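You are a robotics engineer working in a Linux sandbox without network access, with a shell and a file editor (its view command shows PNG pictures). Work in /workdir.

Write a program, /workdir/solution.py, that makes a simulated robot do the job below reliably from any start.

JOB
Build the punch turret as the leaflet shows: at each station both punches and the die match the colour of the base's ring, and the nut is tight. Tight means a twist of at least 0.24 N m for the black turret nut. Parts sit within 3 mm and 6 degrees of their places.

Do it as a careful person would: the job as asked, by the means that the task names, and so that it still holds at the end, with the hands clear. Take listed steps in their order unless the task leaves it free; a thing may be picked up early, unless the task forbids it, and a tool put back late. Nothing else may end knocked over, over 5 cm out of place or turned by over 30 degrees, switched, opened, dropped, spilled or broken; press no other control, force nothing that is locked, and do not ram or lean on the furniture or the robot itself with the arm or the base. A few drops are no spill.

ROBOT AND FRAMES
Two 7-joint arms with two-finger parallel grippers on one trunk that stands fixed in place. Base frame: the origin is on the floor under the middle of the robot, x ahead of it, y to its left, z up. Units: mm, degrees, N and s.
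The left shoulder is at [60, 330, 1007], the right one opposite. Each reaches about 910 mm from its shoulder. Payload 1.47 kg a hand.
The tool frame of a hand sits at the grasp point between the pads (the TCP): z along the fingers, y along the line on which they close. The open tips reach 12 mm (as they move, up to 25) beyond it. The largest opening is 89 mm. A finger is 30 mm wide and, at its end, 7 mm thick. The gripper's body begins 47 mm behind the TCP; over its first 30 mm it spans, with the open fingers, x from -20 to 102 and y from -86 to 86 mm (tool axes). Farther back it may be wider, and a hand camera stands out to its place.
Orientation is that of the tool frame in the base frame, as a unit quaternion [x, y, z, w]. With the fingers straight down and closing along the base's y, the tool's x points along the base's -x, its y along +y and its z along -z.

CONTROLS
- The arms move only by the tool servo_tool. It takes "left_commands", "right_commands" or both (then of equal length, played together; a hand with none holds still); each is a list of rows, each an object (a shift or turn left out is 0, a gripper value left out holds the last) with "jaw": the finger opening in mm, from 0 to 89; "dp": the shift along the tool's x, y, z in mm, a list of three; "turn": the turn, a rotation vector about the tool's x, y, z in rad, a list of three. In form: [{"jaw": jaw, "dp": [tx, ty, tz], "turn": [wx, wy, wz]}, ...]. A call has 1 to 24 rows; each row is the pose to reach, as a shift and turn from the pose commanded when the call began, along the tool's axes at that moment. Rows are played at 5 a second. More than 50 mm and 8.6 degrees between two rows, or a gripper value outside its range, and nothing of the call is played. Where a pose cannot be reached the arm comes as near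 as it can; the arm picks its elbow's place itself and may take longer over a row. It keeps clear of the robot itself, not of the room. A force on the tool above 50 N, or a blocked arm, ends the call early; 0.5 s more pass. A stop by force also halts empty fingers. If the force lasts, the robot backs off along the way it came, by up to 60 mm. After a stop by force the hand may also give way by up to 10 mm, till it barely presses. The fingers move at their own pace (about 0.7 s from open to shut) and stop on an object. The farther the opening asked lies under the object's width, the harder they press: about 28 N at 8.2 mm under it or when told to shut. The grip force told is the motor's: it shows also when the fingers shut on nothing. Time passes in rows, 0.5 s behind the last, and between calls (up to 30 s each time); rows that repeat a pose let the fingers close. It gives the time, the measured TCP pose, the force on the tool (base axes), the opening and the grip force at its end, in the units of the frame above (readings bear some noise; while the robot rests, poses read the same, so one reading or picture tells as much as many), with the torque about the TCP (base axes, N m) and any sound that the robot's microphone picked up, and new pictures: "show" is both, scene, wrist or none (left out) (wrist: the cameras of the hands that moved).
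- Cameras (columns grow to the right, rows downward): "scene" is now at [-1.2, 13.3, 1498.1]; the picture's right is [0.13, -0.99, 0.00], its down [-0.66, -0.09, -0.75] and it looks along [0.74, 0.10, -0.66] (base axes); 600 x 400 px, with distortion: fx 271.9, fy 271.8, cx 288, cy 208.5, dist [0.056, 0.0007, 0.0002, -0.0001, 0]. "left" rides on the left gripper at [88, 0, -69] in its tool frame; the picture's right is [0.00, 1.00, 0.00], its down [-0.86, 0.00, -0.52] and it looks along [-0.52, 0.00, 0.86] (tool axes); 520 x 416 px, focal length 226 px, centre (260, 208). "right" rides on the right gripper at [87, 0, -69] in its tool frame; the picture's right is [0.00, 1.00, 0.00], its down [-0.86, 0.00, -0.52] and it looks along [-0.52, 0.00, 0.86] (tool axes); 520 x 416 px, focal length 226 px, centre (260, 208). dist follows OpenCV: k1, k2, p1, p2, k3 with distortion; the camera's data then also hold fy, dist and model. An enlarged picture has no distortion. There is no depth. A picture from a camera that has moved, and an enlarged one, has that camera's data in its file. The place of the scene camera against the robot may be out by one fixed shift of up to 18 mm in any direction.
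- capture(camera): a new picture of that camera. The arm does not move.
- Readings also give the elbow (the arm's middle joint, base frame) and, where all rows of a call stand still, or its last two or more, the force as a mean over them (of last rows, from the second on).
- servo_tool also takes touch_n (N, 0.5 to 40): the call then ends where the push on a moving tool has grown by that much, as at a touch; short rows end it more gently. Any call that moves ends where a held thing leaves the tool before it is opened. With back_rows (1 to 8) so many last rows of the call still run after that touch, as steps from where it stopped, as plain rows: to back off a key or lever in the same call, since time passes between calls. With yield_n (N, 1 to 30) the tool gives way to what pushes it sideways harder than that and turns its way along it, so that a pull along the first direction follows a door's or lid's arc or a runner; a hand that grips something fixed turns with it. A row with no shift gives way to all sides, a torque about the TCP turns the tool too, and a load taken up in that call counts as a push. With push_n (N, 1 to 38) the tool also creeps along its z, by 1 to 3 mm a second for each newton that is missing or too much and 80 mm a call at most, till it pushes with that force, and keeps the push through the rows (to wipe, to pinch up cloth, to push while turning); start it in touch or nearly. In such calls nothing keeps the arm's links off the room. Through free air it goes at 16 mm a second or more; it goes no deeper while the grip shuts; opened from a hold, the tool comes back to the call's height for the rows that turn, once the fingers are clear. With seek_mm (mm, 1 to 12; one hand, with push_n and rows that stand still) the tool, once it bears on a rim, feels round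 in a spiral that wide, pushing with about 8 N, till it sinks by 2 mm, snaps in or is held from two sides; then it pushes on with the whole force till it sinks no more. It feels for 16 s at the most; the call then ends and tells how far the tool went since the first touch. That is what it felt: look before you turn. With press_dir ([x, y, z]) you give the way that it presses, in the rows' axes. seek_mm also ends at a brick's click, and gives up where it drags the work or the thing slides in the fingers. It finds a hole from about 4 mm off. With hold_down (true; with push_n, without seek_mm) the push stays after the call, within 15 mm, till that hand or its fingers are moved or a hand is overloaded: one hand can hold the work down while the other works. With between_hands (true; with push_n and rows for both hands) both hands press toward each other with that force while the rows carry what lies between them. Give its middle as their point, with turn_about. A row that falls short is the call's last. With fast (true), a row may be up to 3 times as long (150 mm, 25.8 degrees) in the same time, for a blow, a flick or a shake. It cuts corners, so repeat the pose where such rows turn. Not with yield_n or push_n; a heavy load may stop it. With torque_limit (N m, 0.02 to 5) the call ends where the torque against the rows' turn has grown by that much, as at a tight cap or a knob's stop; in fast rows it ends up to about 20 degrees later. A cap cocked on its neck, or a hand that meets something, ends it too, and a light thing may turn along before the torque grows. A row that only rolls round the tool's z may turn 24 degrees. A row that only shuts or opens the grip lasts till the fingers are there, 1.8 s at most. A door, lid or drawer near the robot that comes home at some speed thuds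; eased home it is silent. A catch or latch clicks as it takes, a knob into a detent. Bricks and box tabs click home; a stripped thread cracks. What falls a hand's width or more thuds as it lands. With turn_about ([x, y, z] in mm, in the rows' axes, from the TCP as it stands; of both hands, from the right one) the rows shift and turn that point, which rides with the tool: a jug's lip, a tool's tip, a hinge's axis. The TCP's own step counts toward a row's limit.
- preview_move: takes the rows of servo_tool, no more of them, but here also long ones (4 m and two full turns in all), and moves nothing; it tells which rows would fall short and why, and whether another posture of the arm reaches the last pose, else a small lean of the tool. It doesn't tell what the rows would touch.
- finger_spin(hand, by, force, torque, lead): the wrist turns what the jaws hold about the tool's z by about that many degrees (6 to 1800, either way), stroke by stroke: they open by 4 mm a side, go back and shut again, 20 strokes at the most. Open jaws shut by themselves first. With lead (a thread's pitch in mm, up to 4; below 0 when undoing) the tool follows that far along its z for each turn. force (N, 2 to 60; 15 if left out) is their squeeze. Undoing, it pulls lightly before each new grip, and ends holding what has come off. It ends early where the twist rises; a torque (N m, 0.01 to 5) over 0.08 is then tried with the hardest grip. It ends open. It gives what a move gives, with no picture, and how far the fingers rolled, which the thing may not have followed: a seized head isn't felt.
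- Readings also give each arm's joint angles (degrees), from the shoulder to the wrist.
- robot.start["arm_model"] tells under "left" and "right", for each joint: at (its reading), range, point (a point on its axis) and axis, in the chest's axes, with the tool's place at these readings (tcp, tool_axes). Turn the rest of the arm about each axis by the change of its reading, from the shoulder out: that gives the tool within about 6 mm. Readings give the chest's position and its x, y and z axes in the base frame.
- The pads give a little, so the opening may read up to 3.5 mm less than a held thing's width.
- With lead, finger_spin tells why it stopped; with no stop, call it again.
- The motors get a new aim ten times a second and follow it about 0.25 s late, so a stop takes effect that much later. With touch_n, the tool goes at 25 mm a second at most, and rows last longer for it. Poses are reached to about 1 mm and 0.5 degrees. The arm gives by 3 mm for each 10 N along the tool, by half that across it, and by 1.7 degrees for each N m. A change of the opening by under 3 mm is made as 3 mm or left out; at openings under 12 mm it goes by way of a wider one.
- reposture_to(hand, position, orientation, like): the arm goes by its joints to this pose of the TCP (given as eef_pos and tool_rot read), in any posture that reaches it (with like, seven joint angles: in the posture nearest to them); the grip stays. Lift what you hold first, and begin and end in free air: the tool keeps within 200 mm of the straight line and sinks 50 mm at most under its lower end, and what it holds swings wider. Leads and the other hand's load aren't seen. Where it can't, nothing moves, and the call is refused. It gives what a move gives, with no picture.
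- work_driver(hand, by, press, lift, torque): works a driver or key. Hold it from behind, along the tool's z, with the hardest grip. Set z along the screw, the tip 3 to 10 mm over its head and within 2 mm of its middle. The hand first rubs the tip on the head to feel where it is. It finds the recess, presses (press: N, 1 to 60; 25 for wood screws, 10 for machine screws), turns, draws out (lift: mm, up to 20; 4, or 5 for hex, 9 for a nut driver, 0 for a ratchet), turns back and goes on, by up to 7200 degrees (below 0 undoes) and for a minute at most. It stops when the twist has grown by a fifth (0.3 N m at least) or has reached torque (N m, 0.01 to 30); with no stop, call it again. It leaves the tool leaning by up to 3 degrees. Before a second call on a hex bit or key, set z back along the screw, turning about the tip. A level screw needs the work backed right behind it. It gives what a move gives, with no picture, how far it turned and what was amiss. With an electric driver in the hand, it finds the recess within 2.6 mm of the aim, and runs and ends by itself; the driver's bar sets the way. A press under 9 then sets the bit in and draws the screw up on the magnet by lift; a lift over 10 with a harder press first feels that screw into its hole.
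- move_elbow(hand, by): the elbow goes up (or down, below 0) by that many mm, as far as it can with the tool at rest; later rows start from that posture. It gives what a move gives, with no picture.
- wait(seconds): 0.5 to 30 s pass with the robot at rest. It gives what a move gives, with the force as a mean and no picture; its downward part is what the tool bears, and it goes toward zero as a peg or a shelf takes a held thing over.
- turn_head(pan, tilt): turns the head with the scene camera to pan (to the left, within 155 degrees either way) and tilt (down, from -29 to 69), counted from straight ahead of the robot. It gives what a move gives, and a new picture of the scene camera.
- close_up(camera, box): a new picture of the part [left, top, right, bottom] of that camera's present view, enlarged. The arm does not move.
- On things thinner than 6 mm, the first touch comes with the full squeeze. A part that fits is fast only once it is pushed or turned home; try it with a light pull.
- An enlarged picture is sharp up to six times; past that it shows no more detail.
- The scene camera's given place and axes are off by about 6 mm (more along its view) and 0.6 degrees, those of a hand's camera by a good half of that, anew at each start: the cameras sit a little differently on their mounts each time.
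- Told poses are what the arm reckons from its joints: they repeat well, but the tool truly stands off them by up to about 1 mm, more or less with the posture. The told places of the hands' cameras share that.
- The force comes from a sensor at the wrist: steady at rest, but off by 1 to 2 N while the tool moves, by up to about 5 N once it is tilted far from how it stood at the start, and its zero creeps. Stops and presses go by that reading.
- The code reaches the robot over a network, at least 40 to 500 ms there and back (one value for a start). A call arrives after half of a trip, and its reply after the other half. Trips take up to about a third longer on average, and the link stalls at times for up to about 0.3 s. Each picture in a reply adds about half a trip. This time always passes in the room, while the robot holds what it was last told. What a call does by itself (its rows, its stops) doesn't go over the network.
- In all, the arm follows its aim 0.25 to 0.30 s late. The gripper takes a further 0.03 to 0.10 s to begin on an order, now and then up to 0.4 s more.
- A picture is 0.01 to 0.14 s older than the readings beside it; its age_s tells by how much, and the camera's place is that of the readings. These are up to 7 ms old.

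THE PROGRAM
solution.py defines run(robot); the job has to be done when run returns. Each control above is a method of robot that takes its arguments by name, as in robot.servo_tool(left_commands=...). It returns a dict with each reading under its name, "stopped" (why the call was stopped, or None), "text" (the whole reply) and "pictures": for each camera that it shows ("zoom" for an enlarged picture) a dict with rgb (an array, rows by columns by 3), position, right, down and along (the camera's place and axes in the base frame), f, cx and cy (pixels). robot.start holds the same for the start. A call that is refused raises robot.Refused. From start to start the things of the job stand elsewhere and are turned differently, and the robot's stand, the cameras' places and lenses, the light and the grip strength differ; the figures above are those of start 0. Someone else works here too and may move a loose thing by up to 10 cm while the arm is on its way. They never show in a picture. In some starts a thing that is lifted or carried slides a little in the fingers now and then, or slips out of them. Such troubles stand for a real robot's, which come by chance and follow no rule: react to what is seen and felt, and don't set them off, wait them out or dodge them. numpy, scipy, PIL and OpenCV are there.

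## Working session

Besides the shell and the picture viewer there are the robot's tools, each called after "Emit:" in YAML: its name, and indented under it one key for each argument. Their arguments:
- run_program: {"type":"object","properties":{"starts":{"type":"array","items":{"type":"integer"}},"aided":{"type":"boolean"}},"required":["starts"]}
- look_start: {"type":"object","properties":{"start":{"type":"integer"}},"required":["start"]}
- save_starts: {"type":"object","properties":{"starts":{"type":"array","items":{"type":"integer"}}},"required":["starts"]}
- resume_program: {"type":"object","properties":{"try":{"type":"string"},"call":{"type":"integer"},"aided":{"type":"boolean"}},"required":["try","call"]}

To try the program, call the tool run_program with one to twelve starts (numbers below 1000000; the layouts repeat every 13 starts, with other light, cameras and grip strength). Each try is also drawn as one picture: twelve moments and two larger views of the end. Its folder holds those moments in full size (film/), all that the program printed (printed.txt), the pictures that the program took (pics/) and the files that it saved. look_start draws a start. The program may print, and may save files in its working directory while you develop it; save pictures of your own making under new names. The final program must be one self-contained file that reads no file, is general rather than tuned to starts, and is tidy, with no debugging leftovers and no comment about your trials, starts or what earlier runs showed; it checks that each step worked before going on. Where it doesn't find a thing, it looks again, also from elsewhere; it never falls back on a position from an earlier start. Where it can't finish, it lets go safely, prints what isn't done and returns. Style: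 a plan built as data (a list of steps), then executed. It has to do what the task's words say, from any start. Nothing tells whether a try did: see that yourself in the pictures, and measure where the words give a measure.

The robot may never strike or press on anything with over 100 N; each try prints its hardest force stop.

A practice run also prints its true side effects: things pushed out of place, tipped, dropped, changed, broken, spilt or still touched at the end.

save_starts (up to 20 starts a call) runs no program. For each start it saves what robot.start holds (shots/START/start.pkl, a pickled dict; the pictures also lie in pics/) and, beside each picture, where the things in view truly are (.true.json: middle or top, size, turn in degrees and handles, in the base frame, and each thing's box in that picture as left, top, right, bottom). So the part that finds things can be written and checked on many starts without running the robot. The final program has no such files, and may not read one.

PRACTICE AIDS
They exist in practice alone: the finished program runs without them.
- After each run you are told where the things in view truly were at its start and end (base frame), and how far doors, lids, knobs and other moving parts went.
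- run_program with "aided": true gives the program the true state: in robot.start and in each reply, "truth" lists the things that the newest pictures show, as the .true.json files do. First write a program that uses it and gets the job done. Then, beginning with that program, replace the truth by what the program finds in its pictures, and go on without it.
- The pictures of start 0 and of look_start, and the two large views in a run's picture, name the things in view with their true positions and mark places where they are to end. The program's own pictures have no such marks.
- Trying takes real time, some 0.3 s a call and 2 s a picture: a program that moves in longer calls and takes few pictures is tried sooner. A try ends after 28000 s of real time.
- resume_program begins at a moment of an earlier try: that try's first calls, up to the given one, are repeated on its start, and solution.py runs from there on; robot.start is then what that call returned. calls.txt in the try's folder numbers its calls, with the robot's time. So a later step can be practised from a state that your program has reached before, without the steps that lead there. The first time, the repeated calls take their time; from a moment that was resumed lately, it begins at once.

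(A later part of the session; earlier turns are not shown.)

```bash
cd /workdir && cat src/40_bench.py; cat dev/spy.py dev/ed.py
```

```text
FAINT_MATCH, GOOD_MATCH, CLEAR_MATCH = 0.35, 0.46, 0.9
LEAFLET_LEAN = 23
BOARD_SLOTS = {'die table': [(-135, 0)], 'guide': [(35, 0)], 'spacer': [(170, -40)], 'nut': [(170, 40)]}
RACK_SLOTS = {kind: [(x, y) for y in (-93, -31, 31, 93)]
              for kind, x in (('die', -75), ('lower punch', 0), ('upper punch', 85))}

# Expected errors of a pose: three shifts and three turns.
ON_LEVEL = (4, 4, 0.7, 0.2, 0.2, 5)
ON_AXIS = (0.7, 0.7, 4, 0.5, 0.5, 1)
STANDING = (4, 4, 4, 0.7, 0.7, 5)
IN_HAND = (4, 4, 4, 0.8, 0.8, 5)
SLIPPED = (4, 4, 4, 3, 3, 5)
TUMBLED = (5, 5, 5, 6, 6, 8)


def grid(xs, ys, pitch):
    return [np.array([x, y, 0.0]) for x, y in product(*(range(low, high + 1, pitch) for low, high in (xs, ys)))]


def most_central(views, point):
    return min(views, key=lambda view: abs(view.project(point) / view.size - 0.5).max())


class Bench:
    """What is believed to stand on the bench, and the means to check that in pictures."""

    def __init__(self):
        self.parts = [Part(kind, colour) for kind, colour in KIT]
        self.fixtures, self.leaflet = [], None
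        self.base = self.parts[0]

    def things(self, *skip):
        return [thing for thing in self.parts + self.fixtures if thing.pose and not thing.lost and thing not in skip]

    def columns(self, *skip):
        """Everything that the arms must keep clear of; what is not yet found is covered by one broad column."""
        columns = [column((BENCH_EDGE + 1000, 0), BENCH_HEIGHT, 0, 1000, 2000), column((0, 0), 1600, 170)]
        if self.turret()[0] not in self.things():
            columns.append(column((BENCH_EDGE + 250, 0), BENCH_HEIGHT + self.base.height + 6, 280))
        elif not self.fixtures:
            columns.append(column((BENCH_EDGE + 250, 0), BENCH_HEIGHT + 105, 400))
        return np.array(columns + [each for thing in self.things(*skip) for each in thing.columns()])

    def plate(self, kind):
        return next(part for part in self.parts if part.kind == kind)

    def built(self):
        return [part for part in self.parts if part.fitted or part is self.base]

    def turret(self):
        """The uppermost plate of the turret, followed by the parts that sit fast in it."""
        plate = [part for part in self.built() if part.kind in PLATES][-1]
        return [plate] + [part for part in self.parts if part.fitted and part.kind in ('die', 'upper punch')
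                          and HANDLING[part.kind].plate == plate.kind]

    def carry_along(self, moved, before):
        """Applies the change of the first of some moved parts to the rest of the turret."""
        change = moved[0].pose * before.inverse()
        for part in self.built():
            if part not in moved:
                part.pose = change * part.pose

    def seat(self, kind, station):
        """Where a part of some kind belongs."""
        plate = self.plate(HANDLING[kind].plate).pose
        spot = plate(UP * HANDLING[kind].seat + (0 if station is None else STATIONS[station]))
        return Pose(spot).spun(plate.yaw)

    def level(self, spot, *skip):
        """The point of the highest broad surface over a spot."""
        columns = self.columns(self.leaflet, *skip)
        broad = columns[(columns[:, 3:6].max(1) > 30) & (columns[:, 2] < BENCH_HEIGHT + 200)]
        point = np.array([*spot[:2], BENCH_HEIGHT])
        return point + UP * max(0, rise_to_clear(point[None], broad, 0))

    def rest_on_level(self, part):
        """Sets a part that seems nearly upright, or nearly to lie on the surface under it, exactly so."""
        if part.pose.lean < 4:
            part.pose = Pose(part.middle - UP * part.height / 2).spun(part.pose.yaw)
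        points = part.pose(part.hull())
        lowest = points[np.argmin(points[:, 2])]
        sunk = self.level(lowest, part)[2] - lowest[2]
        if part.lies and abs(sunk) < 3:
            part.pose = part.pose.shifted(UP * sunk)

    def lift_needed(self, part, pose):
        """How far a part at a pose must rise to come free of the hole or post that it may be in or on."""
        return max(0, rise_to_clear(pose(part.hull()), self.columns(part), 1))

    def match(self, parts, view, reach, slack, slips=()):
        """Moves some parts as one body to where a view shows them; tells whether it shows them near there.

        The slips are changes of their pose to start from as well; one is believed only if it fits much better.
        """
        others = self.things(*parts)
        taken = [part for part in others if part.colour and part.colour == parts[0].colour and not part.fitted]

        def best_of(changes, slack):
            starts = []
            for change in changes:
                copies = [part.at(change * part.pose) for part in parts]
                score, shift = view.best_shift(copies, others, reach, taken)
                starts.append((score, [copy.at(copy.pose.shifted(shift)) for copy in copies]))
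            return max(((align(copies, [view], others, slack, 2.5), copies)
                        for _, copies in sorted(starts, key=lambda start: -start[0])[:8]), key=lambda trial: trial[0])
        fit, moved = best_of([ORIGIN], slack)
        if slips and fit.share < CLEAR_MATCH:
            slipped = best_of(slips, SLIPPED)
            if slipped[0].evidence > fit.evidence + 12:
                fit, moved = slipped
        for part, copy in zip(parts, moved) if fit.share >= GOOD_MATCH else ():
            part.pose = copy.pose
        return fit.share >= GOOD_MATCH

    def hunt(self, part, views, spots, poses, reach, holder=None):
        """Tries some poses round each spot; gives the likeliest poses of a part with their fits, best first."""
        others, roof = self.things(part), self.turret()[0].kind
        taken = [other for other in others if other.kind in HANDLING and not {part.kind, other.kind} & set(PLATES)
                 and not (other.fitted and HANDLING[other.kind].plate != roof)]

        def screen(guess):
            return [Fixture(holder, Pose([*guess.pose.p[:2], BENCH_HEIGHT]))] if holder else []
        guesses = []
        for spot in spots:
            view = most_central(views, spot)
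            for pose in poses:
                guess = part.at(pose.shifted(spot))
                score, shift = view.best_shift([guess], screen(guess), reach, taken)
                guesses.append((score, view, part.at(guess.pose.shifted(shift))))
        found, tried = [], []
        for _, view, guess in sorted(guesses, key=lambda guess: -guess[0])[:300]:
            points = guess.pose(guess.hull())
            hidden = np.any([other.hides(points, view.camera.p) for other in others] + [points[:, 2] < 0], 0)
            if hidden.mean() < 0.75 and sum(length(guess.middle - middle) < 20 for middle in tried) < 6:
                tried.append(guess.middle)
                slack = TUMBLED if 10 < guess.pose.lean < 170 else ON_LEVEL if holder else STANDING
                fit = align([guess], [view], screen(guess) or others, slack, 4)
                if fit.share > FAINT_MATCH and all(length(guess.middle - other.middle) > other.radius + 5
                                                   for other in taken):
                    found.append((fit, guess.pose))
            if len(tried) == 18:
                break
        return sorted(found, key=lambda find: -find[0].evidence)

    def holder_pose(self, slots):
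        """Where a holder must stand for most of the parts to be in its slots."""
        found = [(np.array(slots[part.kind]), part.pose.p[:2]) for part in self.things() if part.kind in slots]
        if len(found) < 2:
            raise Setback('the board or the rack is not in view')

        def misfit(x):
            spin = turn(UP * x[2])[:2, :2]
            return np.concatenate([min(places @ spin.T + x[:2] - p, key=length) for places, p in found])
        start = np.mean([p - places.mean(0) for places, p in found], 0)
        x, y, yaw = least_squares(misfit, [*start, 0], loss='cauchy', f_scale=3).x
        return Pose([x, y, BENCH_HEIGHT]).spun(yaw)

    def lay_out_fixtures(self, view):
        """Infers the board and the rack from where the parts stand, and finds the leaflet behind them in a view."""
        board, rack = self.holder_pose(BOARD_SLOTS), self.holder_pose(RACK_SLOTS)
        self.fixtures = [Fixture('board', board), Fixture('rack plate', rack), Fixture('lower block', rack),
                         Fixture('upper block', rack * Pose([RACK_SLOTS['upper punch'][0][0], 0, 0]))]
        trials = []
        for x, yaw in product(rack.p[0] + np.arange(190, 400, 40), np.arange(-12, 13, 2)):
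            leaflet = Fixture('leaflet', Pose([x, 0, BENCH_HEIGHT], turn(UP * yaw) @ turn([0, LEAFLET_LEAN, 0])))
            score, shift = view.best_shift([leaflet], [], 80)
            trials.append((score, leaflet.at(leaflet.pose.shifted(shift))))
        best = [leaflet for _, leaflet in sorted(trials, key=lambda trial: -trial[0])[:10]]
        self.leaflet = max(best, key=lambda leaflet: align([leaflet], [view], [], (20, 20, 1, 0.2, 1, 3), 8))
        self.fixtures.append(self.leaflet)
# development wrapper: logs, overlays, state for resuming
import pickle,time,traceback,base64,zlib
STATE=None
STOP=99
NAMES={'turret base':'base','silver die table':'die table','blue punch guide':'guide','brass turret spacer':'spacer'}
LOGF=[]; MOVES=[]; IMS=[]; FAILS=[]; SPY=None
def say(*a): LOGF.append(' '.join(str(x) for x in a))
def true_parts(T):
    for t in T or []:
        n=t['name']; k,c=(NAMES[n],None) if n in NAMES else ('nut',None) if 'nut' in n else (n.split(' ',1)[-1],n.split()[0])
        yield k,c,t
def err(part):
    C=[t for k,c,t in true_parts(SPY.truth) if (k,c)==(part.kind,part.colour)]
    if not C: return ''
    t=min(C,key=lambda t:length(t['centre']-part.middle))
    return f"err{(part.middle-t['centre']).round(1)} tilt{t['tilt']}"+(f" dyaw{wrap(part.pose.yaw-t['yaw'],90):.1f}" if part.kind in PLATES else '')
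class Spy:
    def __init__(s,r): s.r=r; s.start=r.start; s.Refused=r.Refused; s.n=0; s.t=0; s.q={}; s.truth=None
    def __getattr__(s,n):
        def f(**k):
            s.n+=1
            try: r=getattr(s.r,n)(**k)
            except s.Refused as e: s.n-=1; say('   refused',n,str(e)[:80],np.round(s.q.get(k.get('hand'),0)),np.round(k.get('like',0))); raise
            if n=='reposture_to':
                q=np.array(r[k['hand']+'_joint angles']); q0=s.q.get(k['hand'],q)
                MOVES.append(f"#{s.n} {k['hand']} dt{r['time']-s.t:.1f} way{abs(q-q0).max():.0f} off{abs(q-k['like']).max():.0f} {np.round(q0)} -> {np.round(k['like'])} got {np.round(q)} at {np.round(k['position'])} {r['stopped']} | "+' '.join(l for l in r['text'].split('head pan')[-1].split('\n')[1:] if not l.startswith('truth'))[:200])
                if abs(q-k['like']).max()>12: say('   OFF',MOVES[-1])
            for h in('left','right'):
                if h+'_joint angles' in r: s.q[h]=np.array(r[h+'_joint angles'])
            s.t=r.get('time',s.t)
            if 'truth' in r and n in('capture','close_up'): s.truth=r['truth']
            side=k.get('hand') or ('left' if 'left_commands' in k else 'right'); extra=r['text'].split('head pan')[-1].split('\n')[1:] if n in('finger_spin','servo_tool') else []
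            extra=[l for l in extra if l.strip() and not l.startswith(('truth','picture','pics'))]
            if r.get('stopped') or n=='finger_spin' or 'seek_mm' in k or 'sound' in r['text']: say(f'   #{s.n} {n}',np.round(r[side+'_eef_pos'],1),'F',r[side+'_contact_force'],'w',r[side+'_gripper_width'],(r['stopped'] or '')[:70],' | '.join(extra)[:260] if n=='finger_spin' or 'seek_mm' in k or 'sound' in r['text'] else '')
            return r
        return f
_vi=View.__init__
def vi(s,picture,mount,reduce=1.0,tool=None,jaw=0): _vi(s,picture,mount,reduce,tool,jaw); s.raw=(picture,reduce,tool,jaw); s.no=SPY.n if SPY else 0
View.__init__=vi
def overlay(v,parts,others,text):
    W,H=390,312; rgb=v.raw[0]['rgb']; s=W/v.size[0]; im=np.zeros((H,W,3),np.uint8); r=cv2.resize(rgb[...,::-1],(W,int(W*rgb.shape[0]/rgb.shape[1])),interpolation=cv2.INTER_AREA)[:H]; im[:len(r)]=r
    P,pl,w,f=v.measure(parts,others,.9)
    if len(P):
        miss=(pl*(P-v.camera.p)).sum(1); g=max(.3,.5*v.pixel_size(parts[0].middle))
        for u,ok in zip((v.project(P)+.5)*s-.5,(f>.5)&(abs(miss)<1.5*g)): cv2.circle(im,(int(u[0]*8),int(u[1]*8)),7,(0,255,255) if ok else (255,60,0),-1,cv2.LINE_AA,3)
    cv2.putText(im,text,(4,14),0,.45,(0,0,0),3); cv2.putText(im,text,(4,14),0,.45,(255,255,255),1); IMS.append(cv2.imencode('.jpg',im)[1])
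def small(pic): return dict(pic,rgb=cv2.imencode('.jpg',pic['rgb'],[1,95,cv2.IMWRITE_JPEG_SAMPLING_FACTOR,cv2.IMWRITE_JPEG_SAMPLING_FACTOR_444])[1])
def plain(parts): return [(p.kind,p.colour,p.pose and p.pose.p,p.pose and p.pose.rot,p.fitted,p.lost) for p in parts]
def keep(tag,views,bench,parts,extra=None): FAILS.append(dict(tag=tag,no=len(IMS)-1,views=[(small(v.raw[0]),v.raw[1],v.raw[2] and (v.raw[2].p,v.raw[2].rot),v.raw[3],(v.mount.p,v.mount.rot)) for v in views],parts=plain(bench.parts),fixtures=plain(bench.fixtures),idx=[bench.parts.index(p) if p in bench.parts else None for p in parts],own=plain(parts),truth=SPY.truth,extra=extra))
_align=align; LAST=[]
def align(parts,views,others,slack,window): sc=_align(parts,views,others,slack,window); LAST.append((sc,parts,others)); del LAST[:-40]; return sc
_match=Bench.match
def match(s,parts,view,*a,**k):
    p0=parts[0].pose; own=plain(parts); LAST.clear(); ok=_match(s,parts,view,*a,**k); i=max(range(len(LAST)),key=lambda i:LAST[i][0].evidence+(0 if i else 12)); sc,cp,oth=LAST[i]; c=cp[0]
    say(f'  [{len(IMS)}] #{view.no} {c} {sc.share:.2f}/{sc.evidence:.0f}'+(f' alt{i}(vs{LAST[0][0].evidence:.0f})' if i else ''),'' if ok else 'NO','d',(c.pose.p-p0.p).round(1),f'lean{c.pose.lean:.1f}',f'yaw{c.pose.yaw:.1f}' if c.kind in PLATES else '',err(c)); overlay(view,cp,oth,f'{len(IMS)} {c} {sc.share:.2f}')
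    if len(FAILS)<700: keep('match',[view],s,parts,(own,[x for x in a[:2]],ok,tuple(sc),plain(cp)))
    return ok
Bench.match=match
_hunt=Bench.hunt
def hunt(s,part,views,spots,poses,reach,holder=None):
    F=_hunt(s,part,views,spots,poses,reach,holder)
    if not holder:
        say(f'  [{len(IMS)}] hunt #{SPY.n} {part}',[(round(float(a.share),2),int(a.evidence),np.int32(part.at(b).middle.round()).tolist(),round(b.lean)) for a,b in F[:2]],[(np.int32(t['centre']).tolist(),t['tilt']) for k,c,t in true_parts(SPY.truth) if (k,c)==(part.kind,part.colour)])
        g=part.at(F[0][1] if F else part.pose); overlay(most_central(views,g.middle),[g],s.things(part),f'{len(IMS)} hunt {part}')
        if len(FAILS)<700: keep('hunt',views,s,[part],(spots,reach))
    elif not F or F[0][0].share<.6: say('  weak stock',part,F and F[0][0])
    return F
Bench.hunt=hunt
def wrapm(cls,name,after):
    f=getattr(cls,name)
    def g(s,*a,**k): r=f(s,*a,**k); after(s,r,*a,**k); return r
    setattr(cls,name,g)
wrapm(Lookout,'calibrate',lambda s,r,arm:say('  mount',arm.mount.p.round(1),turn_of(arm.mount.rot).round(2),err(s.bench.base)))
wrapm(Job,'grip',lambda s,r,part,pick:say(f'  grip {r.side} w{r.width} h{bearing(r.pose.axis):.0f} c{pick.cost:.1f}',np.degrees(r.joints).round().astype(int)))
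wrapm(Job,'seat_load',lambda s,r,arm,h,drop,entry,again:say(f'  seated {r} over {arm.load.pose.p[2]-h:.1f} drop {drop:.1f} h{bearing(arm.pose.axis):.0f}'))
wrapm(Lookout,'confirm',lambda s,r,part,g:say('  confirm',r,*((part.middle.round(),f'lean{part.pose.lean:.0f} dir{bearing(part.pose.axis):.0f}',err(part)) if r else ())))
wrapm(Planner,'shove',lambda s,r,part:say('  shove',r and (r.arm.side,round(r.cost,1),r.tool.p.round(),r.tool.axis.round(2),r.stroke.round())))
wrapm(Planner,'relay',lambda s,r,part,picks,seat:say('  relay',len(picks),r and (r[1].p.round(),r[1].axis.round(2))))
wrapm(Lookout,'survey',lambda s,r:say('  fixtures',[(f.kind,f.pose.p[:2].round().tolist(),round(float(f.pose.yaw),1)) for f in s.bench.fixtures if 'block' not in f.kind]))
wrapm(Job,'lift',lambda s,r,arm:None)
DROPS=(); GO_ON=False; PENDING=[None]; RNG=np.random.default_rng(0); SEED=0
_swing=Arm.swing
def swing(s,q,splits=5):
    if s.load and PENDING[0] is not None and s.load.kind!='base':
        d=length(s.kin.forward(q)[0]-s.pose.p)
        if d<PENDING[0]+20: PENDING[0]=max(0,PENDING[0]-d)
        else:
            f=PENDING[0]/d; PENDING[0]=None; goal=s.kin.forward(q)[0]
            if f*d>15: _swing(s,s.joints+(q-s.joints)*f)
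            u=s.aim.rot.T@(goal-s.pose.p); u=unit(u)*min(45,length(u)); say('  INJECT at',s.load.pose.p.round(),(s.aim.rot@u).round()); s.aim=s.aim*Pose(u)
            s.servo([{'dp':list(u*.1),'jaw':s.width+6},{'dp':list(u*.5)},{'dp':list(u*.9)},{'dp':list(u)}]); s.set_jaw(0); s.set_jaw(0)
    _swing(s,q,splits)
Arm.swing=swing
def attempt(job,action,*arguments):
    try: action(job,*arguments); return True
    except (Setback,job.robot.Refused) as e: say(f'SETBACK #{SPY.n} t{SPY.t:.0f}',e); print('Setback',e); return False
def dump(job): return dict(parts=plain(job.bench.parts),fix=plain(job.bench.fixtures),colours=job.colours,chosen={k:job.bench.parts.index(v) for k,v in job.chosen.items()},mounts=[(m.p,m.rot) for m in [a.mount for a in job.arms]+[job.lookout.mount]],n=SPY.n)
def restore(job,d):
    for p,(k,c,P,R,f,l) in zip(job.bench.parts,d['parts']): p.pose=None if P is None else Pose(P,R); p.fitted,p.lost=f,l
    job.bench.fixtures=[Fixture(k,Pose(P,R)) for k,c,P,R,f,l in d['fix']]; job.bench.leaflet=(job.bench.fixtures or [None])[-1]; job.colours=d['colours']; job.chosen={k:job.bench.parts[v] for k,v in d['chosen'].items()}
    job.arms[0].mount,job.arms[1].mount,job.lookout.mount=[Pose(*m) for m in d['mounts']]
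ATTEMPTS=5
def hook(job,number): pass
def run(robot):
    global SPY,RNG,DROPS
    RNG=np.random.default_rng(SEED+int(abs(robot.start['left_eef_pos'][0])*10))
    if isinstance(DROPS,int): DROPS=sorted(RNG.choice([5,6,7,8,9,10,11,12,13,14,15,16,18,19,20,21],DROPS,replace=False).tolist()); print('drops',DROPS)
    np.set_printoptions(suppress=True,linewidth=200); SPY=robot=Spy(robot); first=0; states={}; t0=time.time()
    if STATE:
        first,d=pickle.loads(zlib.decompress(base64.b64decode(STATE))); SPY.n=d['n']; robot.start['pictures']={s:robot.capture(camera=s)['pictures'][s] for s in('left','right')}
        if 'left_eef_pos' not in robot.start: robot.start.update({k:v for k,v in robot.wait(seconds=.5).items() if k!='pictures'})
    job=Job(robot)
    if STATE: restore(job,d)
    try:
        for number,step in list(enumerate(PLAN))[first:STOP]:
            states[number]=dump(job); say(f'== {number} {step.title} #{SPY.n} t{SPY.t:.0f} real{time.time()-t0:.0f}'); hook(job,number)
            PENDING[0]=RNG.random()**1.3*330 if number in DROPS else None; open('log.txt','w').write('\n'.join(LOGF)+'\n')
            if not carry_out(job,step):
                print('NOT DONE',step.title); attempt(job,Job.let_go)
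                if not (GO_ON and len(step.arguments)>1): break
                job.chosen[step.arguments].fitted=job.chosen[step.arguments].lost=True
        else: print('built')
    except Exception as e: say(traceback.format_exc()); print('CRASH',repr(e))
    finally:
        states['end']=states[min(STOP,len(PLAN))]=dump(job); open('log.txt','w').write('\n'.join(LOGF)+'\n'); open('moves.txt','w').write('\n'.join(MOVES)+'\n'); pickle.dump(IMS,open('ims.pkl','wb')); pickle.dump(FAILS,open('fails.pkl','wb')); pickle.dump(states,open('states.pkl','wb'))
def rep(f,a,b):
    s=open(f).read(); assert s.count(a)==1,(f,a,s.count(a)); open(f,'w').write(s.replace(a,b))
def between(f,a,b,new):
    s=open(f).read(); i=s.index(a); j=s.index(b,i) if b else len(s); open(f,'w').write(s[:i]+new+s[j:])
```

```bash
cd /workdir && ls runs | tail -20; cat dev/c4.py; grep -h "#54[5-9]\|#55[0-2]" runs/029_start19/moves.txt | cut -c1-330
```

```text
022_start1
023_start1
024_start1
025_start1
026_start0
026_start2
027_start3
027_start4
028_start10
028_start11
028_start8
028_start9
029_start14
029_start15
029_start18
029_start19
029_start20
029_start22
029_start24
029_start25
import glob,re,numpy as np
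np.set_printoptions(suppress=True,linewidth=200)
for f in sorted(glob.glob('runs/*/moves.txt')):
    for l in open(f):
        if 'stopped' in l:
            a=[np.array(x.replace('.','. ').split(),float) for x in re.findall(r'\[([^\]]*)\]',l)[:3]]
            d=a[1]-a[0]; print(f[5:-10],l.split('[')[0],'goal',d.astype(int),'done',(a[2]-a[0]).astype(int),l.split('stopped')[1][14:40])
#545 right dt4.0 way42 off1 [ 56.  -7. -24. 138. -35. -13.  26.] -> [ 16. -20. -12. 128. -16.  29.   8.] got [ 16. -20. -13. 128. -16.  28.   9.] at [ 584. -313. 1137.] None | 
#546 right dt1.7 way41 off1 [ 16. -20. -13. 128. -16.  28.   9.] -> [-24. -33.  -1. 118.   4.  71. -10.] got [-23. -34.  -2. 119.   3.  70. -10.] at [ 420. -480. 1197.] None | 
#548 left dt2.3 way30 off1 [-23. -33.  -1. 118.   3.  70. -10.] -> [ -1. -27.  21. 107.  -0.  70.  20.] got [ -1. -27.  20. 108.  -1.  70.  20.] at [ 460.  165. 1237.] None | 
#549 left dt1.9 way40 off57 [ -1. -27.  20. 108.  -1.  70.  20.] -> [ 37.  14.   2. 128. -42. -27.  28.] got [ 19.  -6.  12. 126. -16.  30.  14.] at [ 460. -147.  986.] stopped (left hand): the force on the tool passed its limit at 50 N (the readings are from after the stop); the commanded pose is now the measured one | stops so
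```

```bash
cd /workdir && for s in 14 19; do sed -n '/^== 18/,$p' runs/029_start$s/log.txt | grep -v "guide [01]" | cut -c1-150 | head -60; done
```

```text
== 18 fit the upper punch at the far left #646 t1147 real2077
  [158] #651 red upper punch 0.89/126  d [-1.3  0.6 -0.6] lean0.2  err[ 0.4  0.1 -0. ] tilt0
  [159] #654 red upper punch 0.90/103  d [ 0.1 -0.1 -0.5] lean0.1  err[ 0.5  0.1 -0.5] tilt0
  grip left w24.8 h-50 c12.9 [ 44  48   3  69  37   4 -40]
  [160] #658 red upper punch 0.82/84  d [ 0.  -0.2  0.1] lean0.4  err[ 0.9  0.8 -1.2] tilt1
   refused reposture_to it found no way there; nothing moved [ 76.  12. -28. 118. -13.  -9.  18.] [ 47. -10.   2. 143.  12. -14. -10.]
   OFF #662 left dt1.7 way27 off21 [ 45. -10.   2. 143.   4. -13.  -3.] -> [ 57. -33. -22. 159.  15.  -8. -28.] got [ 56. -33. -25. 160.  -6.  -8. -10
  [161] #668 red upper punch 0.80/76  d [-0.1  0.2 -0.1] lean0.2  err[ 0.2  0.6 -0.8] tilt0
  [163] #672 red upper punch 0.87/96  d [-0.   0.  -0.1] lean0.2  err[ 0.1  0.9 -0.4] tilt0
  [165] #680 red upper punch 0.90/75  d [ 0.1 -0.2 -0.1] lean0.4  err[ 1.   0.1 -1.3] tilt0
  seated True over 20.6 drop 20.3 h-40
  [167] #685 red upper punch 0.99/100  d [-0.8  0.3  0.5] lean0.1  err[0.5 0.3 0.3] tilt0
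== 19 fit the upper punch at the far right #685 t1204 real2143
  [168] #690 green upper punch 0.89/125  d [-1.4 -0.3 -0.1] lean0.3  err[-0.3  0.3  0.5] tilt0
  [169] #693 green upper punch 0.90/95  d [-0.   0.1 -0. ] lean0.3  err[-0.4  0.3  0.5] tilt0
  grip right w24.4 h90 c9.2 [  -3   27    1   90   61   78 -114]
  [170] #697 green upper punch 0.82/83  d [ 0.6 -0.2  0.1] lean0.8  err[-0.5  0.3 -0.1] tilt1
  [171] #703 green upper punch 0.76/67  d [0.1 0.3 0.1] lean0.3  err[-0.8  0.5  0.3] tilt0
  [173] #707 green upper punch 0.80/77  d [-0.6 -0.1 -0.1] lean0.2  err[-1.   1.1  0.3] tilt0
  [175] #714 green upper punch 0.89/73  d [-0.3  0.  -0. ] lean0.1  err[-0.4  0.5 -0.3] tilt0
  seated True over 1.7 drop 0.9 h101
  [177] #719 green upper punch 0.95/91  d [-0.6  0.2  0.7] lean0.2  err[-0.4  0.6  0.9] tilt0
== 20 fit the upper punch at the near left #719 t1252 real2210
  [178] #725 green upper punch 0.89/124  d [-0.4  0.2 -0.5] lean0.1  err[0.6 0.2 0.1] tilt0
  [179] #728 green upper punch 0.90/99  d [-0.2  0.1 -0.5] lean0.1  err[ 0.4  0.3 -0.4] tilt0
  grip left w24.8 h10 c4.7 [ 43  26   4  94 -76  50 105]
  [180] #732 green upper punch 0.83/83  d [0.3 0.2 0.1] lean0.2  err[ 0.7  0.6 -1.1] tilt0
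  [181] #740 green upper punch 0.76/68  d [-0.3  1.1  0.1] lean0.2  err[ 0.7  1.1 -1. ] tilt0
  [183] #744 green upper punch 0.76/67  d [ 0.2 -0.1  0. ] lean0.2  err[ 1.1  0.4 -0.7] tilt0
  [185] #752 green upper punch 0.96/85  d [0.1 0.2 0.3] lean0.1  err[ 0.8  1.  -0.3] tilt0
  seated True over 1.2 drop 0.2 h-50
  [187] #757 green upper punch 0.89/85  d [-0.3 -0.4  0.6] lean0.0  err[0.5 0.9 0.1] tilt0
== 21 fit the upper punch at the near right #757 t1314 real2289
  [188] #763 red upper punch 0.89/125  d [-1.9  0.1  0.2] lean0.2  err[-0.3  0.7  0.8] tilt0
  [189] #766 red upper punch 0.90/102  d [ 0.3  0.4 -0.3] lean0.2  err[-0.1  1.1  0.4] tilt0
  grip right w24.8 h40 c3.7 [-16  21   7 110 -94 -39  62]
  [190] #771 red upper punch 0.84/93  d [-0.2 -0.1  0.4] lean0.4  err[0.1 0.3 0.3] tilt0
  [191] #777 red upper punch 0.83/90  d [0.  0.1 0.4] lean0.1  err[0.3 0.5 0.5] tilt0
  [193] #781 red upper punch 0.73/63  d [ 0.1 -0.2  0.3] lean0.2  err[0.4 0.1 1.2] tilt0
  [195] #785 red upper punch 0.89/71  d [ 0.1 -0.1 -0.5] lean0.0  err[0.3 0.1 0.6] tilt0
  seated True over 1.9 drop 2.1 h40
  [197] #790 red upper punch 0.92/91  d [-0.5 -0.6  1.7] lean0.3  err[-0.4 -0.3  2.3] tilt0
== 22 withdraw the hands #790 t1363 real2351
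== 18 fit the upper punch at the far left #716 t1133 real2103
  [167] #721 red upper punch 0.89/125  d [ 1.5  0.  -0.6] lean0.1  err[ 0.1 -0.2 -0. ] tilt0
  [168] #724 red upper punch 0.90/95  d [ 0.1  0.2 -0.5] lean0.1  err[ 0.1  0.  -0.6] tilt0
  grip left w24.9 h-60 c12.1 [ 39  41  10  76  60  10 -72]
  [169] #728 red upper punch 0.84/86  d [-0.4 -0.2  0.1] lean0.5  err[ 0.2  0.4 -1.3] tilt1
  [170] #738 red upper punch 0.79/73  d [-0.  -0.3  0.4] lean0.2  err[-0.7  0.5 -0.5] tilt0
  [172] #742 red upper punch 0.82/82  d [ 0.2  0.4 -0.4] lean0.2  err[-0.6  0.9 -0.9] tilt0
  [174] #748 red upper punch 0.93/81  d [0.1 0.3 0.3] lean0.2  err[-0.2  0.6 -0.2] tilt0
  seated True over 2.9 drop 1.2 h-101
  [176] #753 red upper punch 0.99/100  d [-0.1 -0.2  0.2] lean0.1  err[-0.7  0.6  0.5] tilt0
== 19 fit the upper punch at the far right #753 t1181 real2170
  [177] #758 green upper punch 0.89/124  d [ 2.5 -0.8 -0.1] lean0.2  err[1.7 0.1 0.5] tilt0
  [178] #761 green upper punch 0.91/85  d [ 0.2  0.2 -0.5] lean0.2  err[1.9 0.3 0. ] tilt0
  grip right w24.9 h90 c10.4 [  -2   26    3   92   62   76 -114]
  [179] #766 green upper punch 0.89/83  d [ 0.5  2.8 -0.6] lean1.4  err[ 1.8  1.2 -0.7] tilt1
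  [180] #771 green upper punch 0.90/85  d [0.  0.  0.2] lean0.2  err[ 1.6  1.  -1.5] tilt1
  [182] #775 green upper punch 0.86/75  d [-0.   0.4  0.3] lean0.3  err[ 1.8  2.1 -0.8] tilt2
  [184] #781 green upper punch 0.92/79  d [-0.2 -0.2  0.6] lean0.3  err[ 1.8 -0.3 -0.4] tilt1
  seated True over 1.0 drop 1.1 h99
  [186] #786 green upper punch 0.97/95  d [ 0.1 -0.6  0.6] lean0.0  err[ 1.8 -0.7  1.3] tilt0
== 20 fit the upper punch at the near left #786 t1224 real2225
  [187] #792 green upper punch 0.89/128  d [ 1.  -0.1 -0.8] lean0.1  err[ 0.1  0.6 -0.2] tilt0
  [188] #795 green upper punch 0.90/99  d [ 0.3 -0.3 -0.1] lean0.1  err[ 0.4  0.3 -0.3] tilt0
  grip left w24.9 h10 c4.6 [ 43  24   2  97 -76  48 105]
  [189] #800 green upper punch 0.83/89  d [-0.5  0.1 -0.1] lean0.9  err[ 0.2 -0.2 -1. ] tilt1
  [190] #808 green upper punch 0.75/69  d [-1.1 -0.1 -2.3] lean0.9  err[-0.1 -0.2 -1. ] tilt1
  [192] #812 green upper punch 0.77/74  d [-0.7  0.1 -0.4] lean0.5  err[-1.1  0.4 -0.3] tilt1
  [194] #820 green upper punch 0.95/84  d [-0.1 -0.  -0.1] lean0.2  err[-0.3 -0.8 -0.3] tilt0
  seated True over -0.0 drop 0.0 h-46
  [196] #825 green upper punch 0.89/85  d [0.1 0.1 0.4] lean0.0  err[-0.3 -0.5  0.6] tilt0
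== 21 fit the upper punch at the near right #825 t1275 real2291
  [197] #831 red upper punch 0.88/123  d [ 2.8 -1.5  0.4] lean0.2  err[ 1.3 -0.5  1. ] tilt0
  [198] #834 red upper punch 0.91/85  d [ 0.2  0.2 -0.6] lean0.2  err[ 1.4 -0.3  0.4] tilt0
  grip right w24.9 h40 c3.8 [-17  18  10 115 -90 -37  58]
  [199] #838 red upper punch 0.92/87  d [ 2.4  1.4 -1.1] lean1.3  err[ 2.7 -0.1 -1.3] tilt0
   refused reposture_to it found no way there; nothing moved [ 38.  -4. -24. 127. -92. -20.  77.] [ 23.  -9.   8. 138. -46. -10.  42.]
  [200] #845 red upper punch 0.92/90  d [-1.9 -1.4  1.7] lean1.1  err[ 1.9 -0.2  0.5] tilt1
  [202] #849 red upper punch 0.74/51  d [-0.3  0.2 -0.6] lean0.1  err[1.5 0.  0.9] tilt0
  [204] #857 red upper punch 0.89/74  d [ 0.2 -0.1 -0. ] lean0.2  err[ 2.8  0.7 -0. ] tilt1
  seated True over 0.4 drop 0.6 h39
  [206] #862 red upper punch 0.96/97  d [-0.1 -0.1  1.1] lean0.3  err[ 1.  -0.5  2. ] tilt0
== 22 withdraw the hands #862 t1322 real2352
```

```bash
cd /workdir && cat dev/c1.py dev/c2.py; cat dev/sim.py | head -60
```

```text
"""in-hand variants"""
from b2 import *
import types,sys
B=Bench()
def cases(kind,every):
  out=[]
  for r in RUNS:
    for e in load(r):
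        if e['tag']!='match' or e['own'][0][0]!=kind or not e['truth'] or tuple(e['extra'][1][1][:3])!=(4,4,4) or e['extra'][1][0]!=7: continue
        own=part_of(e['own'][0]); T=[t for t in conv(e['truth']) if (t.kind,t.colour)==(own.kind,own.colour)]
        if not T: continue
        t=min(T,key=lambda t:length(t.middle-own.middle))
        if t.t['tilt']>0 or length(t.middle-own.middle)>40: continue
        if kind in PLATES: t.pose=Pose(t.pose.p).spun(own.pose.yaw)
        out.append((e,t))
  return out[::every]
def match(parts,view,reach,slack,slips,loose,gain,clear):
    others=B.things(*parts)
    def best_of(changes,slack):
        starts=[]
        for change in changes:
            copies=[part.at(change*part.pose) for part in parts]; score,shift=view.best_shift(copies,others,reach,[]); starts.append((score,[c.at(c.pose.shifted(shift)) for c in copies]))
        return max(((align(c,[view],others,slack,2.5),c) for _,c in sorted(starts,key=lambda s:-s[0])[:8]),key=lambda t:t[0])
    fit,moved=best_of([ORIGIN],slack)
    if fit.share<clear:
        s=best_of(slips,loose)
        if s[0].evidence>fit.evidence+gain: fit,moved=s
    if fit.share>=GOOD_MATCH: parts[0].pose=moved[0].pose
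    return fit.share>=GOOD_MATCH
kind,every=sys.argv[1],int(sys.argv[2]); C=cases(kind,every)
SL=eval(os.environ.get("SL","((0,0),(0,4),(0,10),(0,20),(3,0),(-3,0),(6,0),(-6,0),(12,3),(-12,3))"))
for nom,lo,gain,clear in eval(sys.argv[3]):
    B.match=lambda p,v,r,s,sl:match(p,v,r,(4,4,4,nom,nom,5),sl,(4,4,4,lo,lo,5),gain,clear); rows=[]
    for e,t in C:
        v=view_of(e['views'][0]); B.parts=[part_of(p) for i,p in enumerate(e['parts']) if i not in e['idx']]; B.fixtures=[part_of(p) for p in e['fixtures']]
        t=t.at(t.pose); s,d=v.best_shift([t],B.things(),3.5); t.pose=t.pose.shifted(d); align([t],[v],B.things(),(2,2,.3,.1,.1,1),2); true=t.pose; tool=Pose(*e['views'][0][2]); row=[]
        for ang,sl in SL:
            if sl>t.height/2 or kind=='upper punch' and sl>4: row.append((0,0)); continue
            pads=tool(PAD_MIDDLE); p=t.at(Pose(pads,turn(tool.rot[:,1]*ang))*Pose(-pads+UP*sl)*true); arm=types.SimpleNamespace(load=p,pose=tool)
            for it in range(2): ok=Lookout(None,B,[]).sight_load(arm,v)
            row.append((length((p.pose.p-true.p)[:2]) if ok else 99,abs(p.pose.p[2]-true.p[2])))
        rows.append(row)
    R=np.array(rows); print(kind,len(C),(nom,lo,gain,clear),'xy90',np.percentile(R[...,0],85,0).round(1),'bad',(R[...,0]>2.5).sum(0),'z>3',(R[...,1]>3).sum(0),flush=True)
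from b2 import *
import collections
R=collections.defaultdict(list)
for r in RUNS:
    if r<'028': continue
    for e in load(r):
        if e['tag']=='match' and e['extra'][1][0]==10 and tuple(e['extra'][1][1])==STANDING:
            a=part_of(e['extra'][0][0]); b=part_of(e['extra'][4][0]); v=e['views'][0]; cam=np.array(v[0]['position'])
            miss=b.middle-a.middle; s=unit(b.middle-cam); T=[t for t in conv(e['truth']) if (t.kind,t.colour)==(a.kind,a.colour)]
            t=min(T,key=lambda t:length(t.middle-a.middle)) if T else a
            R[a.kind].append((length(np.cross(miss,s)),miss[2],length(miss),b.pose.lean,e['extra'][3][1],np.degrees(np.arccos(-s[2])),t.middle[2]-a.middle[2],abs(wrap(b.pose.yaw-a.pose.yaw,90))))
for k,a in R.items():
    a=np.array(a); ok=abs(a[:,6])<2.5; print(k,ok.sum(),'aside,z,len,lean,share,angle,true,dyaw'); print('  min',a[ok].min(0).round(2)); print('  max',a[ok].max(0).round(2)); print('  bad',a[~ok].round(2))
a=np.array(R['upper punch']); print(a[np.argsort(-a[:,1])][:12].round(2))
for r in RUNS:
    if r<'028': continue
    z=[(e['own'][0][0][0],round(e['extra'][4][0][2][2]-890-{'base':0,'die table':79,'guide':170}[e['own'][0][0]],1)) for e in load(r) if e['tag']=='match' and tuple(e['extra'][1][1])==(3,3,.5,.1,.1,2) and e['extra'][2]]
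    print(r,*[f"{k}{min(v for a,v in z if a==k):.1f}..{max(v for a,v in z if a==k):.1f}" for k in 'bdg'])
# kinematic dry run with perfect perception
import sys; sys.path.insert(0,'dev')
from vis import *
import time,types
class Refused(Exception): pass
class Fake:
    Refused=Refused
    def __init__(s,n):
        s.start=start(n); s.st={}; s.width=0; s.n=0; s.warn=[]; s.zs=[]
        for side in('left','right'):
            k=Kinematics(s.start,side); q=np.radians(s.start[side+'_joint angles']); p,R,_,_=k.forward(q); s.st[side]=[k,q,Pose(p,R),88.8]
    def reply(s,stopped=None):
        r={'stopped':stopped,'text':''}; s.n+=1
        for side,(k,q,P,w) in s.st.items(): r.update({side+'_eef_pos':P.p,side+'_tool_rot':Rot.from_matrix(P.rot).as_quat(),side+'_joint angles':np.degrees(q),side+'_contact_force':[0,0,0],side+'_gripper_width':w})
        return r
    def wait(s,seconds): return s.reply()
    def finger_spin(s,**k): s.job.bench.plate('nut').pose.p[2]=1096; return s.reply('torque')
    def reposture_to(s,hand,position,like,orientation):
        s.st[hand][1]=np.radians(like); s.st[hand][2]=Pose(position,Rot.from_quat(orientation).as_matrix()); s.sw+=1; s.job.arms[hand=='right'].load and s.zs.append(int(position[2]-890)); return s.reply()
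    def servo_tool(s,**k):
        side='left' if 'left_commands' in k else 'right'; S=s.st[side]; P0=S[2]
        for r in k[side+'_commands']:
            if 'jaw' in r: S[3]=r['jaw'] or s.width
            if 'dp' in r:
                S[2]=P0*Pose(r['dp'],turn(np.degrees(r['turn']))); q=S[1].copy()
                for it in range(30):
                    p,Rm,pts,ax=S[0].forward(q); e=np.r_[(S[2].p-p)/200,np.radians(turn_of(S[2].rot@Rm.T))]; J=np.vstack([np.cross(ax,p-pts).T/200,ax.T]); q=np.clip(q+J.T@np.linalg.solve(J@J.T+1e-3*np.eye(6),e),S[0].low,S[0].high)
                    if length(e)<1e-3: break
                if length(e)>.005: s.warn.append('unreachable')
                if length(q-S[1])>.7: s.warn.append(f'jump {length(q-S[1]):.1f}')
                S[1]=q
        return s.reply()
def setup(n):
    R=Fake(n); R.sw=0; job=Job(R); R.job=job; B=job.bench; L=job.lookout
    T={}
    for f in glob.glob(f'shots/{n}/pics/*.true.json'):
        for t in json.load(open(f))['things']: T[tuple(t['centre'])]=t
    T=conv(T.values()); tb=[q for q in T if q.kind=='die table'][0]
    for k,d in(('guide',[170,0,0]),('spacer',[305,-40,0])):
        if not any(q.kind==k for q in T): T.append(Part(k,None,Pose(tb.pose(d),tb.pose.rot)))
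    sp=[q for q in T if q.kind=='spacer'][0]; T.append(Part('nut',None,Pose(sp.pose([0,80,0]))))
    for p in B.parts:
        q=[q for q in T if (q.kind,q.colour)==(p.kind,p.colour)]
        if not q: print('missing',p); return None,None
        T.remove(q[0]); p.pose=Pose([*q[0].pose.p[:2],890+HANDLING[p.kind].stock],q[0].pose.rot)
    S=R.start; B.lay_out_fixtures(View(S['pictures']['scene'],ORIGIN)); job.colours=['red','green','red','green']
    for a in job.arms: a.look=lambda *b,a=a,**k:types.SimpleNamespace(camera=a.pose*a.lens); a.note(R.reply()); a.aim=a.pose
    B.match=lambda *a,**k:True
    def search(p): p.lost=False; p.pose=R.rest or p.pose
    L.search=search; R.rest=None; sa=job.set_aside
    def set_aside(arm,rest=None): sa(arm,rest); R.rest=rest; R.info.append('relay')
    job.set_aside=set_aside; g=job.grip
    def grip(part,pick): R.width=pick.width; R.info.append(f'{pick.arm.side[0]} t{(part.pose*pick.hold).inverse().lean-180:.0f} h{bearing((part.pose*pick.hold).axis):.0f} c{pick.cost:.1f}'); return g(part,pick)
    job.grip=grip; sl=job.seat_load
    def seat_load(arm,h,drop,entry,again): R.info.append(f'h{bearing(arm.pose.axis):.0f} d{drop:.0f}'); return sl(arm,h,drop,entry,again)
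    job.seat_load=seat_load
    def lower(arm,h): arm.shift(UP*(h+(3 if not HANDLING[arm.load.kind].fall else 0)-arm.load.pose.p[2])); return 0
    job.lower=lower
    return R,job
def dry(R,job,steps,show=True):
```

```bash
cd /workdir && grep -n "upper punch.*lean[2-9]\.[0-9] " runs/029_start*/log.txt | cut -c6-170 | head -30; grep -c SETBACK runs/029*/log.txt; grep -h SETBACK runs/029*/log.txt | sed 's/#[0-9]* t[0-9]* //' | sed 's/red \|green \|left \|right //g' | sort | uniq -c | sort -rn
```

```text
029_start25/log.txt:286:  [196] #782 red upper punch 0.87/71  d [0.  1.9 0.1] lean2.0  err[ 0.5  3.2 -1.6] tilt1
runs/029_start14/log.txt:3
runs/029_start15/log.txt:4
runs/029_start18/log.txt:9
runs/029_start19/log.txt:5
runs/029_start20/log.txt:4
runs/029_start22/log.txt:3
runs/029_start24/log.txt:3
runs/029_start25/log.txt:4
      8 SETBACK the die slipped out of the hand
      5 SETBACK the lower punch slipped out of the hand
      4 SETBACK the upper punch slipped out of the hand
      3 SETBACK the spacer slipped out of the hand
      3 SETBACK the nut slipped out of the hand
      3 SETBACK the die table slipped out of the hand
      3 SETBACK the die is not where it was
      2 SETBACK the upper punch does not sit right
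      1 SETBACK the upper punch does not come to rest where it can be taken
      1 SETBACK the guide slipped out of the hand
      1 SETBACK the base is not where it was
      1 SETBACK the arm was stopped: stopped (hand): the force on the tool passed its limit at 50 N (the readings are from after the stop); the commanded pose is now the measuone
```

```bash
cd /workdir && grep -n -B14 -A12 "does not sit right" runs/029_start*/log.txt | cut -d/ -f2- | sed 's#/log.txt##' | grep -v "guide [01]" | cut -c1-170
```

```text
029_start15-264-  [184] #726 green upper punch 0.84/70  d [ 1.5 -1.5  0.1] lean1.1  err[ 1.6 -2.7 -2.3] tilt2
029_start15-266-  [186] #733 green upper punch 0.86/72  d [ 1.3 -1.2 -0.3] lean1.2  err[ 1.9 -4.  -2.5] tilt3
029_start15-268-  [188] #740 green upper punch 0.90/78  d [ 0.6 -1.3  0.2] lean0.5  err[ 2.  -4.7 -2.4] tilt4
029_start15-270-   #746 servo_tool [ 539.7  142.9 1190.8] F [-1.4, 1.5, -0.5] w 24.8 stopped in row 5 (left hand): the force on the tool changed by as much 
029_start15-271-   #747 servo_tool [ 539.8  142.2 1190.7] F [-0.5, 1.5, 0.3] w 24.8 stopped in row 3 (left hand): the force on the tool changed by as much 
029_start15-272-   #748 servo_tool [ 541.   139.9 1110.9] F [-0.4, 1.1, 0.1] w 24.8  
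029_start15-273-  [190] #750 green upper punch 0.95/83  d [-0.   0.5  1.6] lean1.5  err[ 1.  -2.3 -1.2] tilt4
029_start15-274-  seated True over 3.1 drop 0.2 h-48
029_start15-276-  [192] #755 green upper punch 0.82/66  d [ 1.5 -1.6  2.6] lean0.1  err[ 3.  -3.2 -1.9] tilt4
029_start15:277:SETBACK #755 t1269 the green upper punch does not sit right
029_start15-278-  [193] hunt #762 green upper punch [(0.79, 59, [550, 130, 1049], 0)] [([547, 133, 1050], 4), ([612, 62, 1045], 0)]
029_start15-279-  [194] hunt #765 green upper punch [(0.89, 81, [550, 130, 1049], 0), (0.72, 45, [573, 123, 1054], 31)] [([547, 133, 1050], 4), ([612, 62, 1045], 0)]
029_start15-280-  [195] hunt #768 green upper punch [(0.69, 41, [550, 128, 1047], 1), (0.46, -7, [545, 137, 1059], 53)] [([547, 133, 1050], 4), ([612, 62, 1045], 0)]
029_start15-281-  confirm True [ 548.  132. 1051.] lean0 dir0 err[ 1.  -0.8  0.5] tilt4
029_start15-282-  [196] #771 green upper punch 0.87/76  d [ 1.5 -1.8 -2. ] lean0.3  err[ 2.7 -2.8 -1.5] tilt4
029_start15-283-  [197] #774 green upper punch 0.91/84  d [-0.2  0.1  0.2] lean0.4  err[ 2.5 -2.8 -1.3] tilt4
029_start15-284-  grip left w24.5 h-50 c4.2 [ 15 -20  -1 134  71  32 -88]
029_start15-285-  [198] #778 green upper punch 0.71/44  d [ 0.  -0.2 -0.2] lean0.3  err[ 0.4 -1.7 -1.7] tilt1
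029_start15-286-  [199] #782 green upper punch 0.81/66  d [-1.5  1.1  0.4] lean0.8  err[ 0.1 -0.9 -1.6] tilt1
029_start15-288-  [201] #786 green upper punch 0.72/47  d [ 0.3 -0.3  0.3] lean0.3  err[-0.6 -1.6 -0.9] tilt0
--
029_start18-363-  [244] hunt #1023 red upper punch [(0.62, 45, [458, 37, 895], 92), (0.59, 33, [456, 37, 897], 96)] [([463, 29, 901], 88), ([614, 128, 1045], 0)]
029_start18-364-  confirm True [464.  30. 902.] lean85 dir152 err[0.6 0.7 1.2] tilt88
029_start18-365-  [245] #1027 red upper punch 0.80/130  d [ 0.8 -2.2  2.5] lean87.7  err[ 1.6 -0.8  1.4] tilt88
029_start18-366-  [246] #1030 red upper punch 0.88/151  d [ 0.9 -0.2 -0.5] lean87.7  err[ 2.5 -1.   0.8] tilt88
029_start18-367-  grip right w18.9 h-47 c17.3 [ 26  23  34 101 -42  74 -78]
029_start18-368-  [247] #1037 red upper punch 0.77/75  d [0.3 0.7 0.4] lean87.6  err[ 2.6 -1.7  1. ] tilt88
029_start18-369-  [248] #1045 red upper punch 0.61/31  d [-1.   1.8  0.4] lean0.4  err[-0.8  0.7 -0.4] tilt0
029_start18-371-  [250] #1049 red upper punch 0.58/22  d [ 0.7  0.1 -0. ] lean0.2  err[-0.5  0.9 -0.8] tilt0
029_start18-373-  [252] #1053 red upper punch 0.74/58  d [-0.1  0.4 -0.1] lean0.3  err[ 0.   1.1 -1.1] tilt0
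029_start18-374-  seated True over 42.8 drop 42.1 h56
029_start18-376-  [254] #1058 red upper punch 0.83/71  d [-0.3  0.6  3.7] lean0.5  err[-0.7  1.8 -0.3] tilt2
029_start18:377:SETBACK #1058 t1789 the red upper punch does not sit right
029_start18-378-  [255] hunt #1065 red upper punch [(0.96, 95, [543, 67, 1048], 0)] [([544, 65, 1050], 2), ([614, 128, 1045], 0)]
029_start18-379-  [256] hunt #1068 red upper punch [(0.96, 94, [543, 66, 1050], 0), (0.77, 56, [559, 69, 1048], 19)] [([544, 65, 1050], 2), ([614, 128, 1045], 0)]
029_start18-380-  [257] hunt #1071 red upper punch [(0.74, 54, [544, 66, 1050], 1), (0.46, -7, [538, 62, 1059], 52)] [([544, 65, 1050], 2), ([614, 128, 1045], 0)]
029_start18-381-  confirm True [ 543.   66. 1051.] lean0 dir0 err[-1.2  0.7  1.3] tilt2
029_start18-382-  [258] #1075 red upper punch 0.92/86  d [ 0.5  1.4 -1.6] lean0.2  err[-0.7  2.2 -0.4] tilt2
029_start18-383-  [259] #1078 red upper punch 0.92/86  d [ 0.3 -0.5 -0.5] lean0.2  err[-0.4  1.7 -0.9] tilt2
029_start18-384-  grip right w25.3 h40 c3.8 [ 44  -3  -4 128   7  -5  -7]
029_start18-385-  [260] #1082 red upper punch 0.73/52  d [ 0.   1.2 -0.4] lean0.3  err[-0.2  2.9 -1.2] tilt2
029_start18-386-  [261] #1086 red upper punch 0.83/77  d [ 0.1 -1.7  0.3] lean0.7  err[ 0.1  2.2 -1.2] tilt2
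029_start18-388-  [263] #1090 red upper punch 0.76/60  d [ 0.3 -0.1 -0.2] lean0.1  err[ 0.2  1.3 -1.3] tilt1
```

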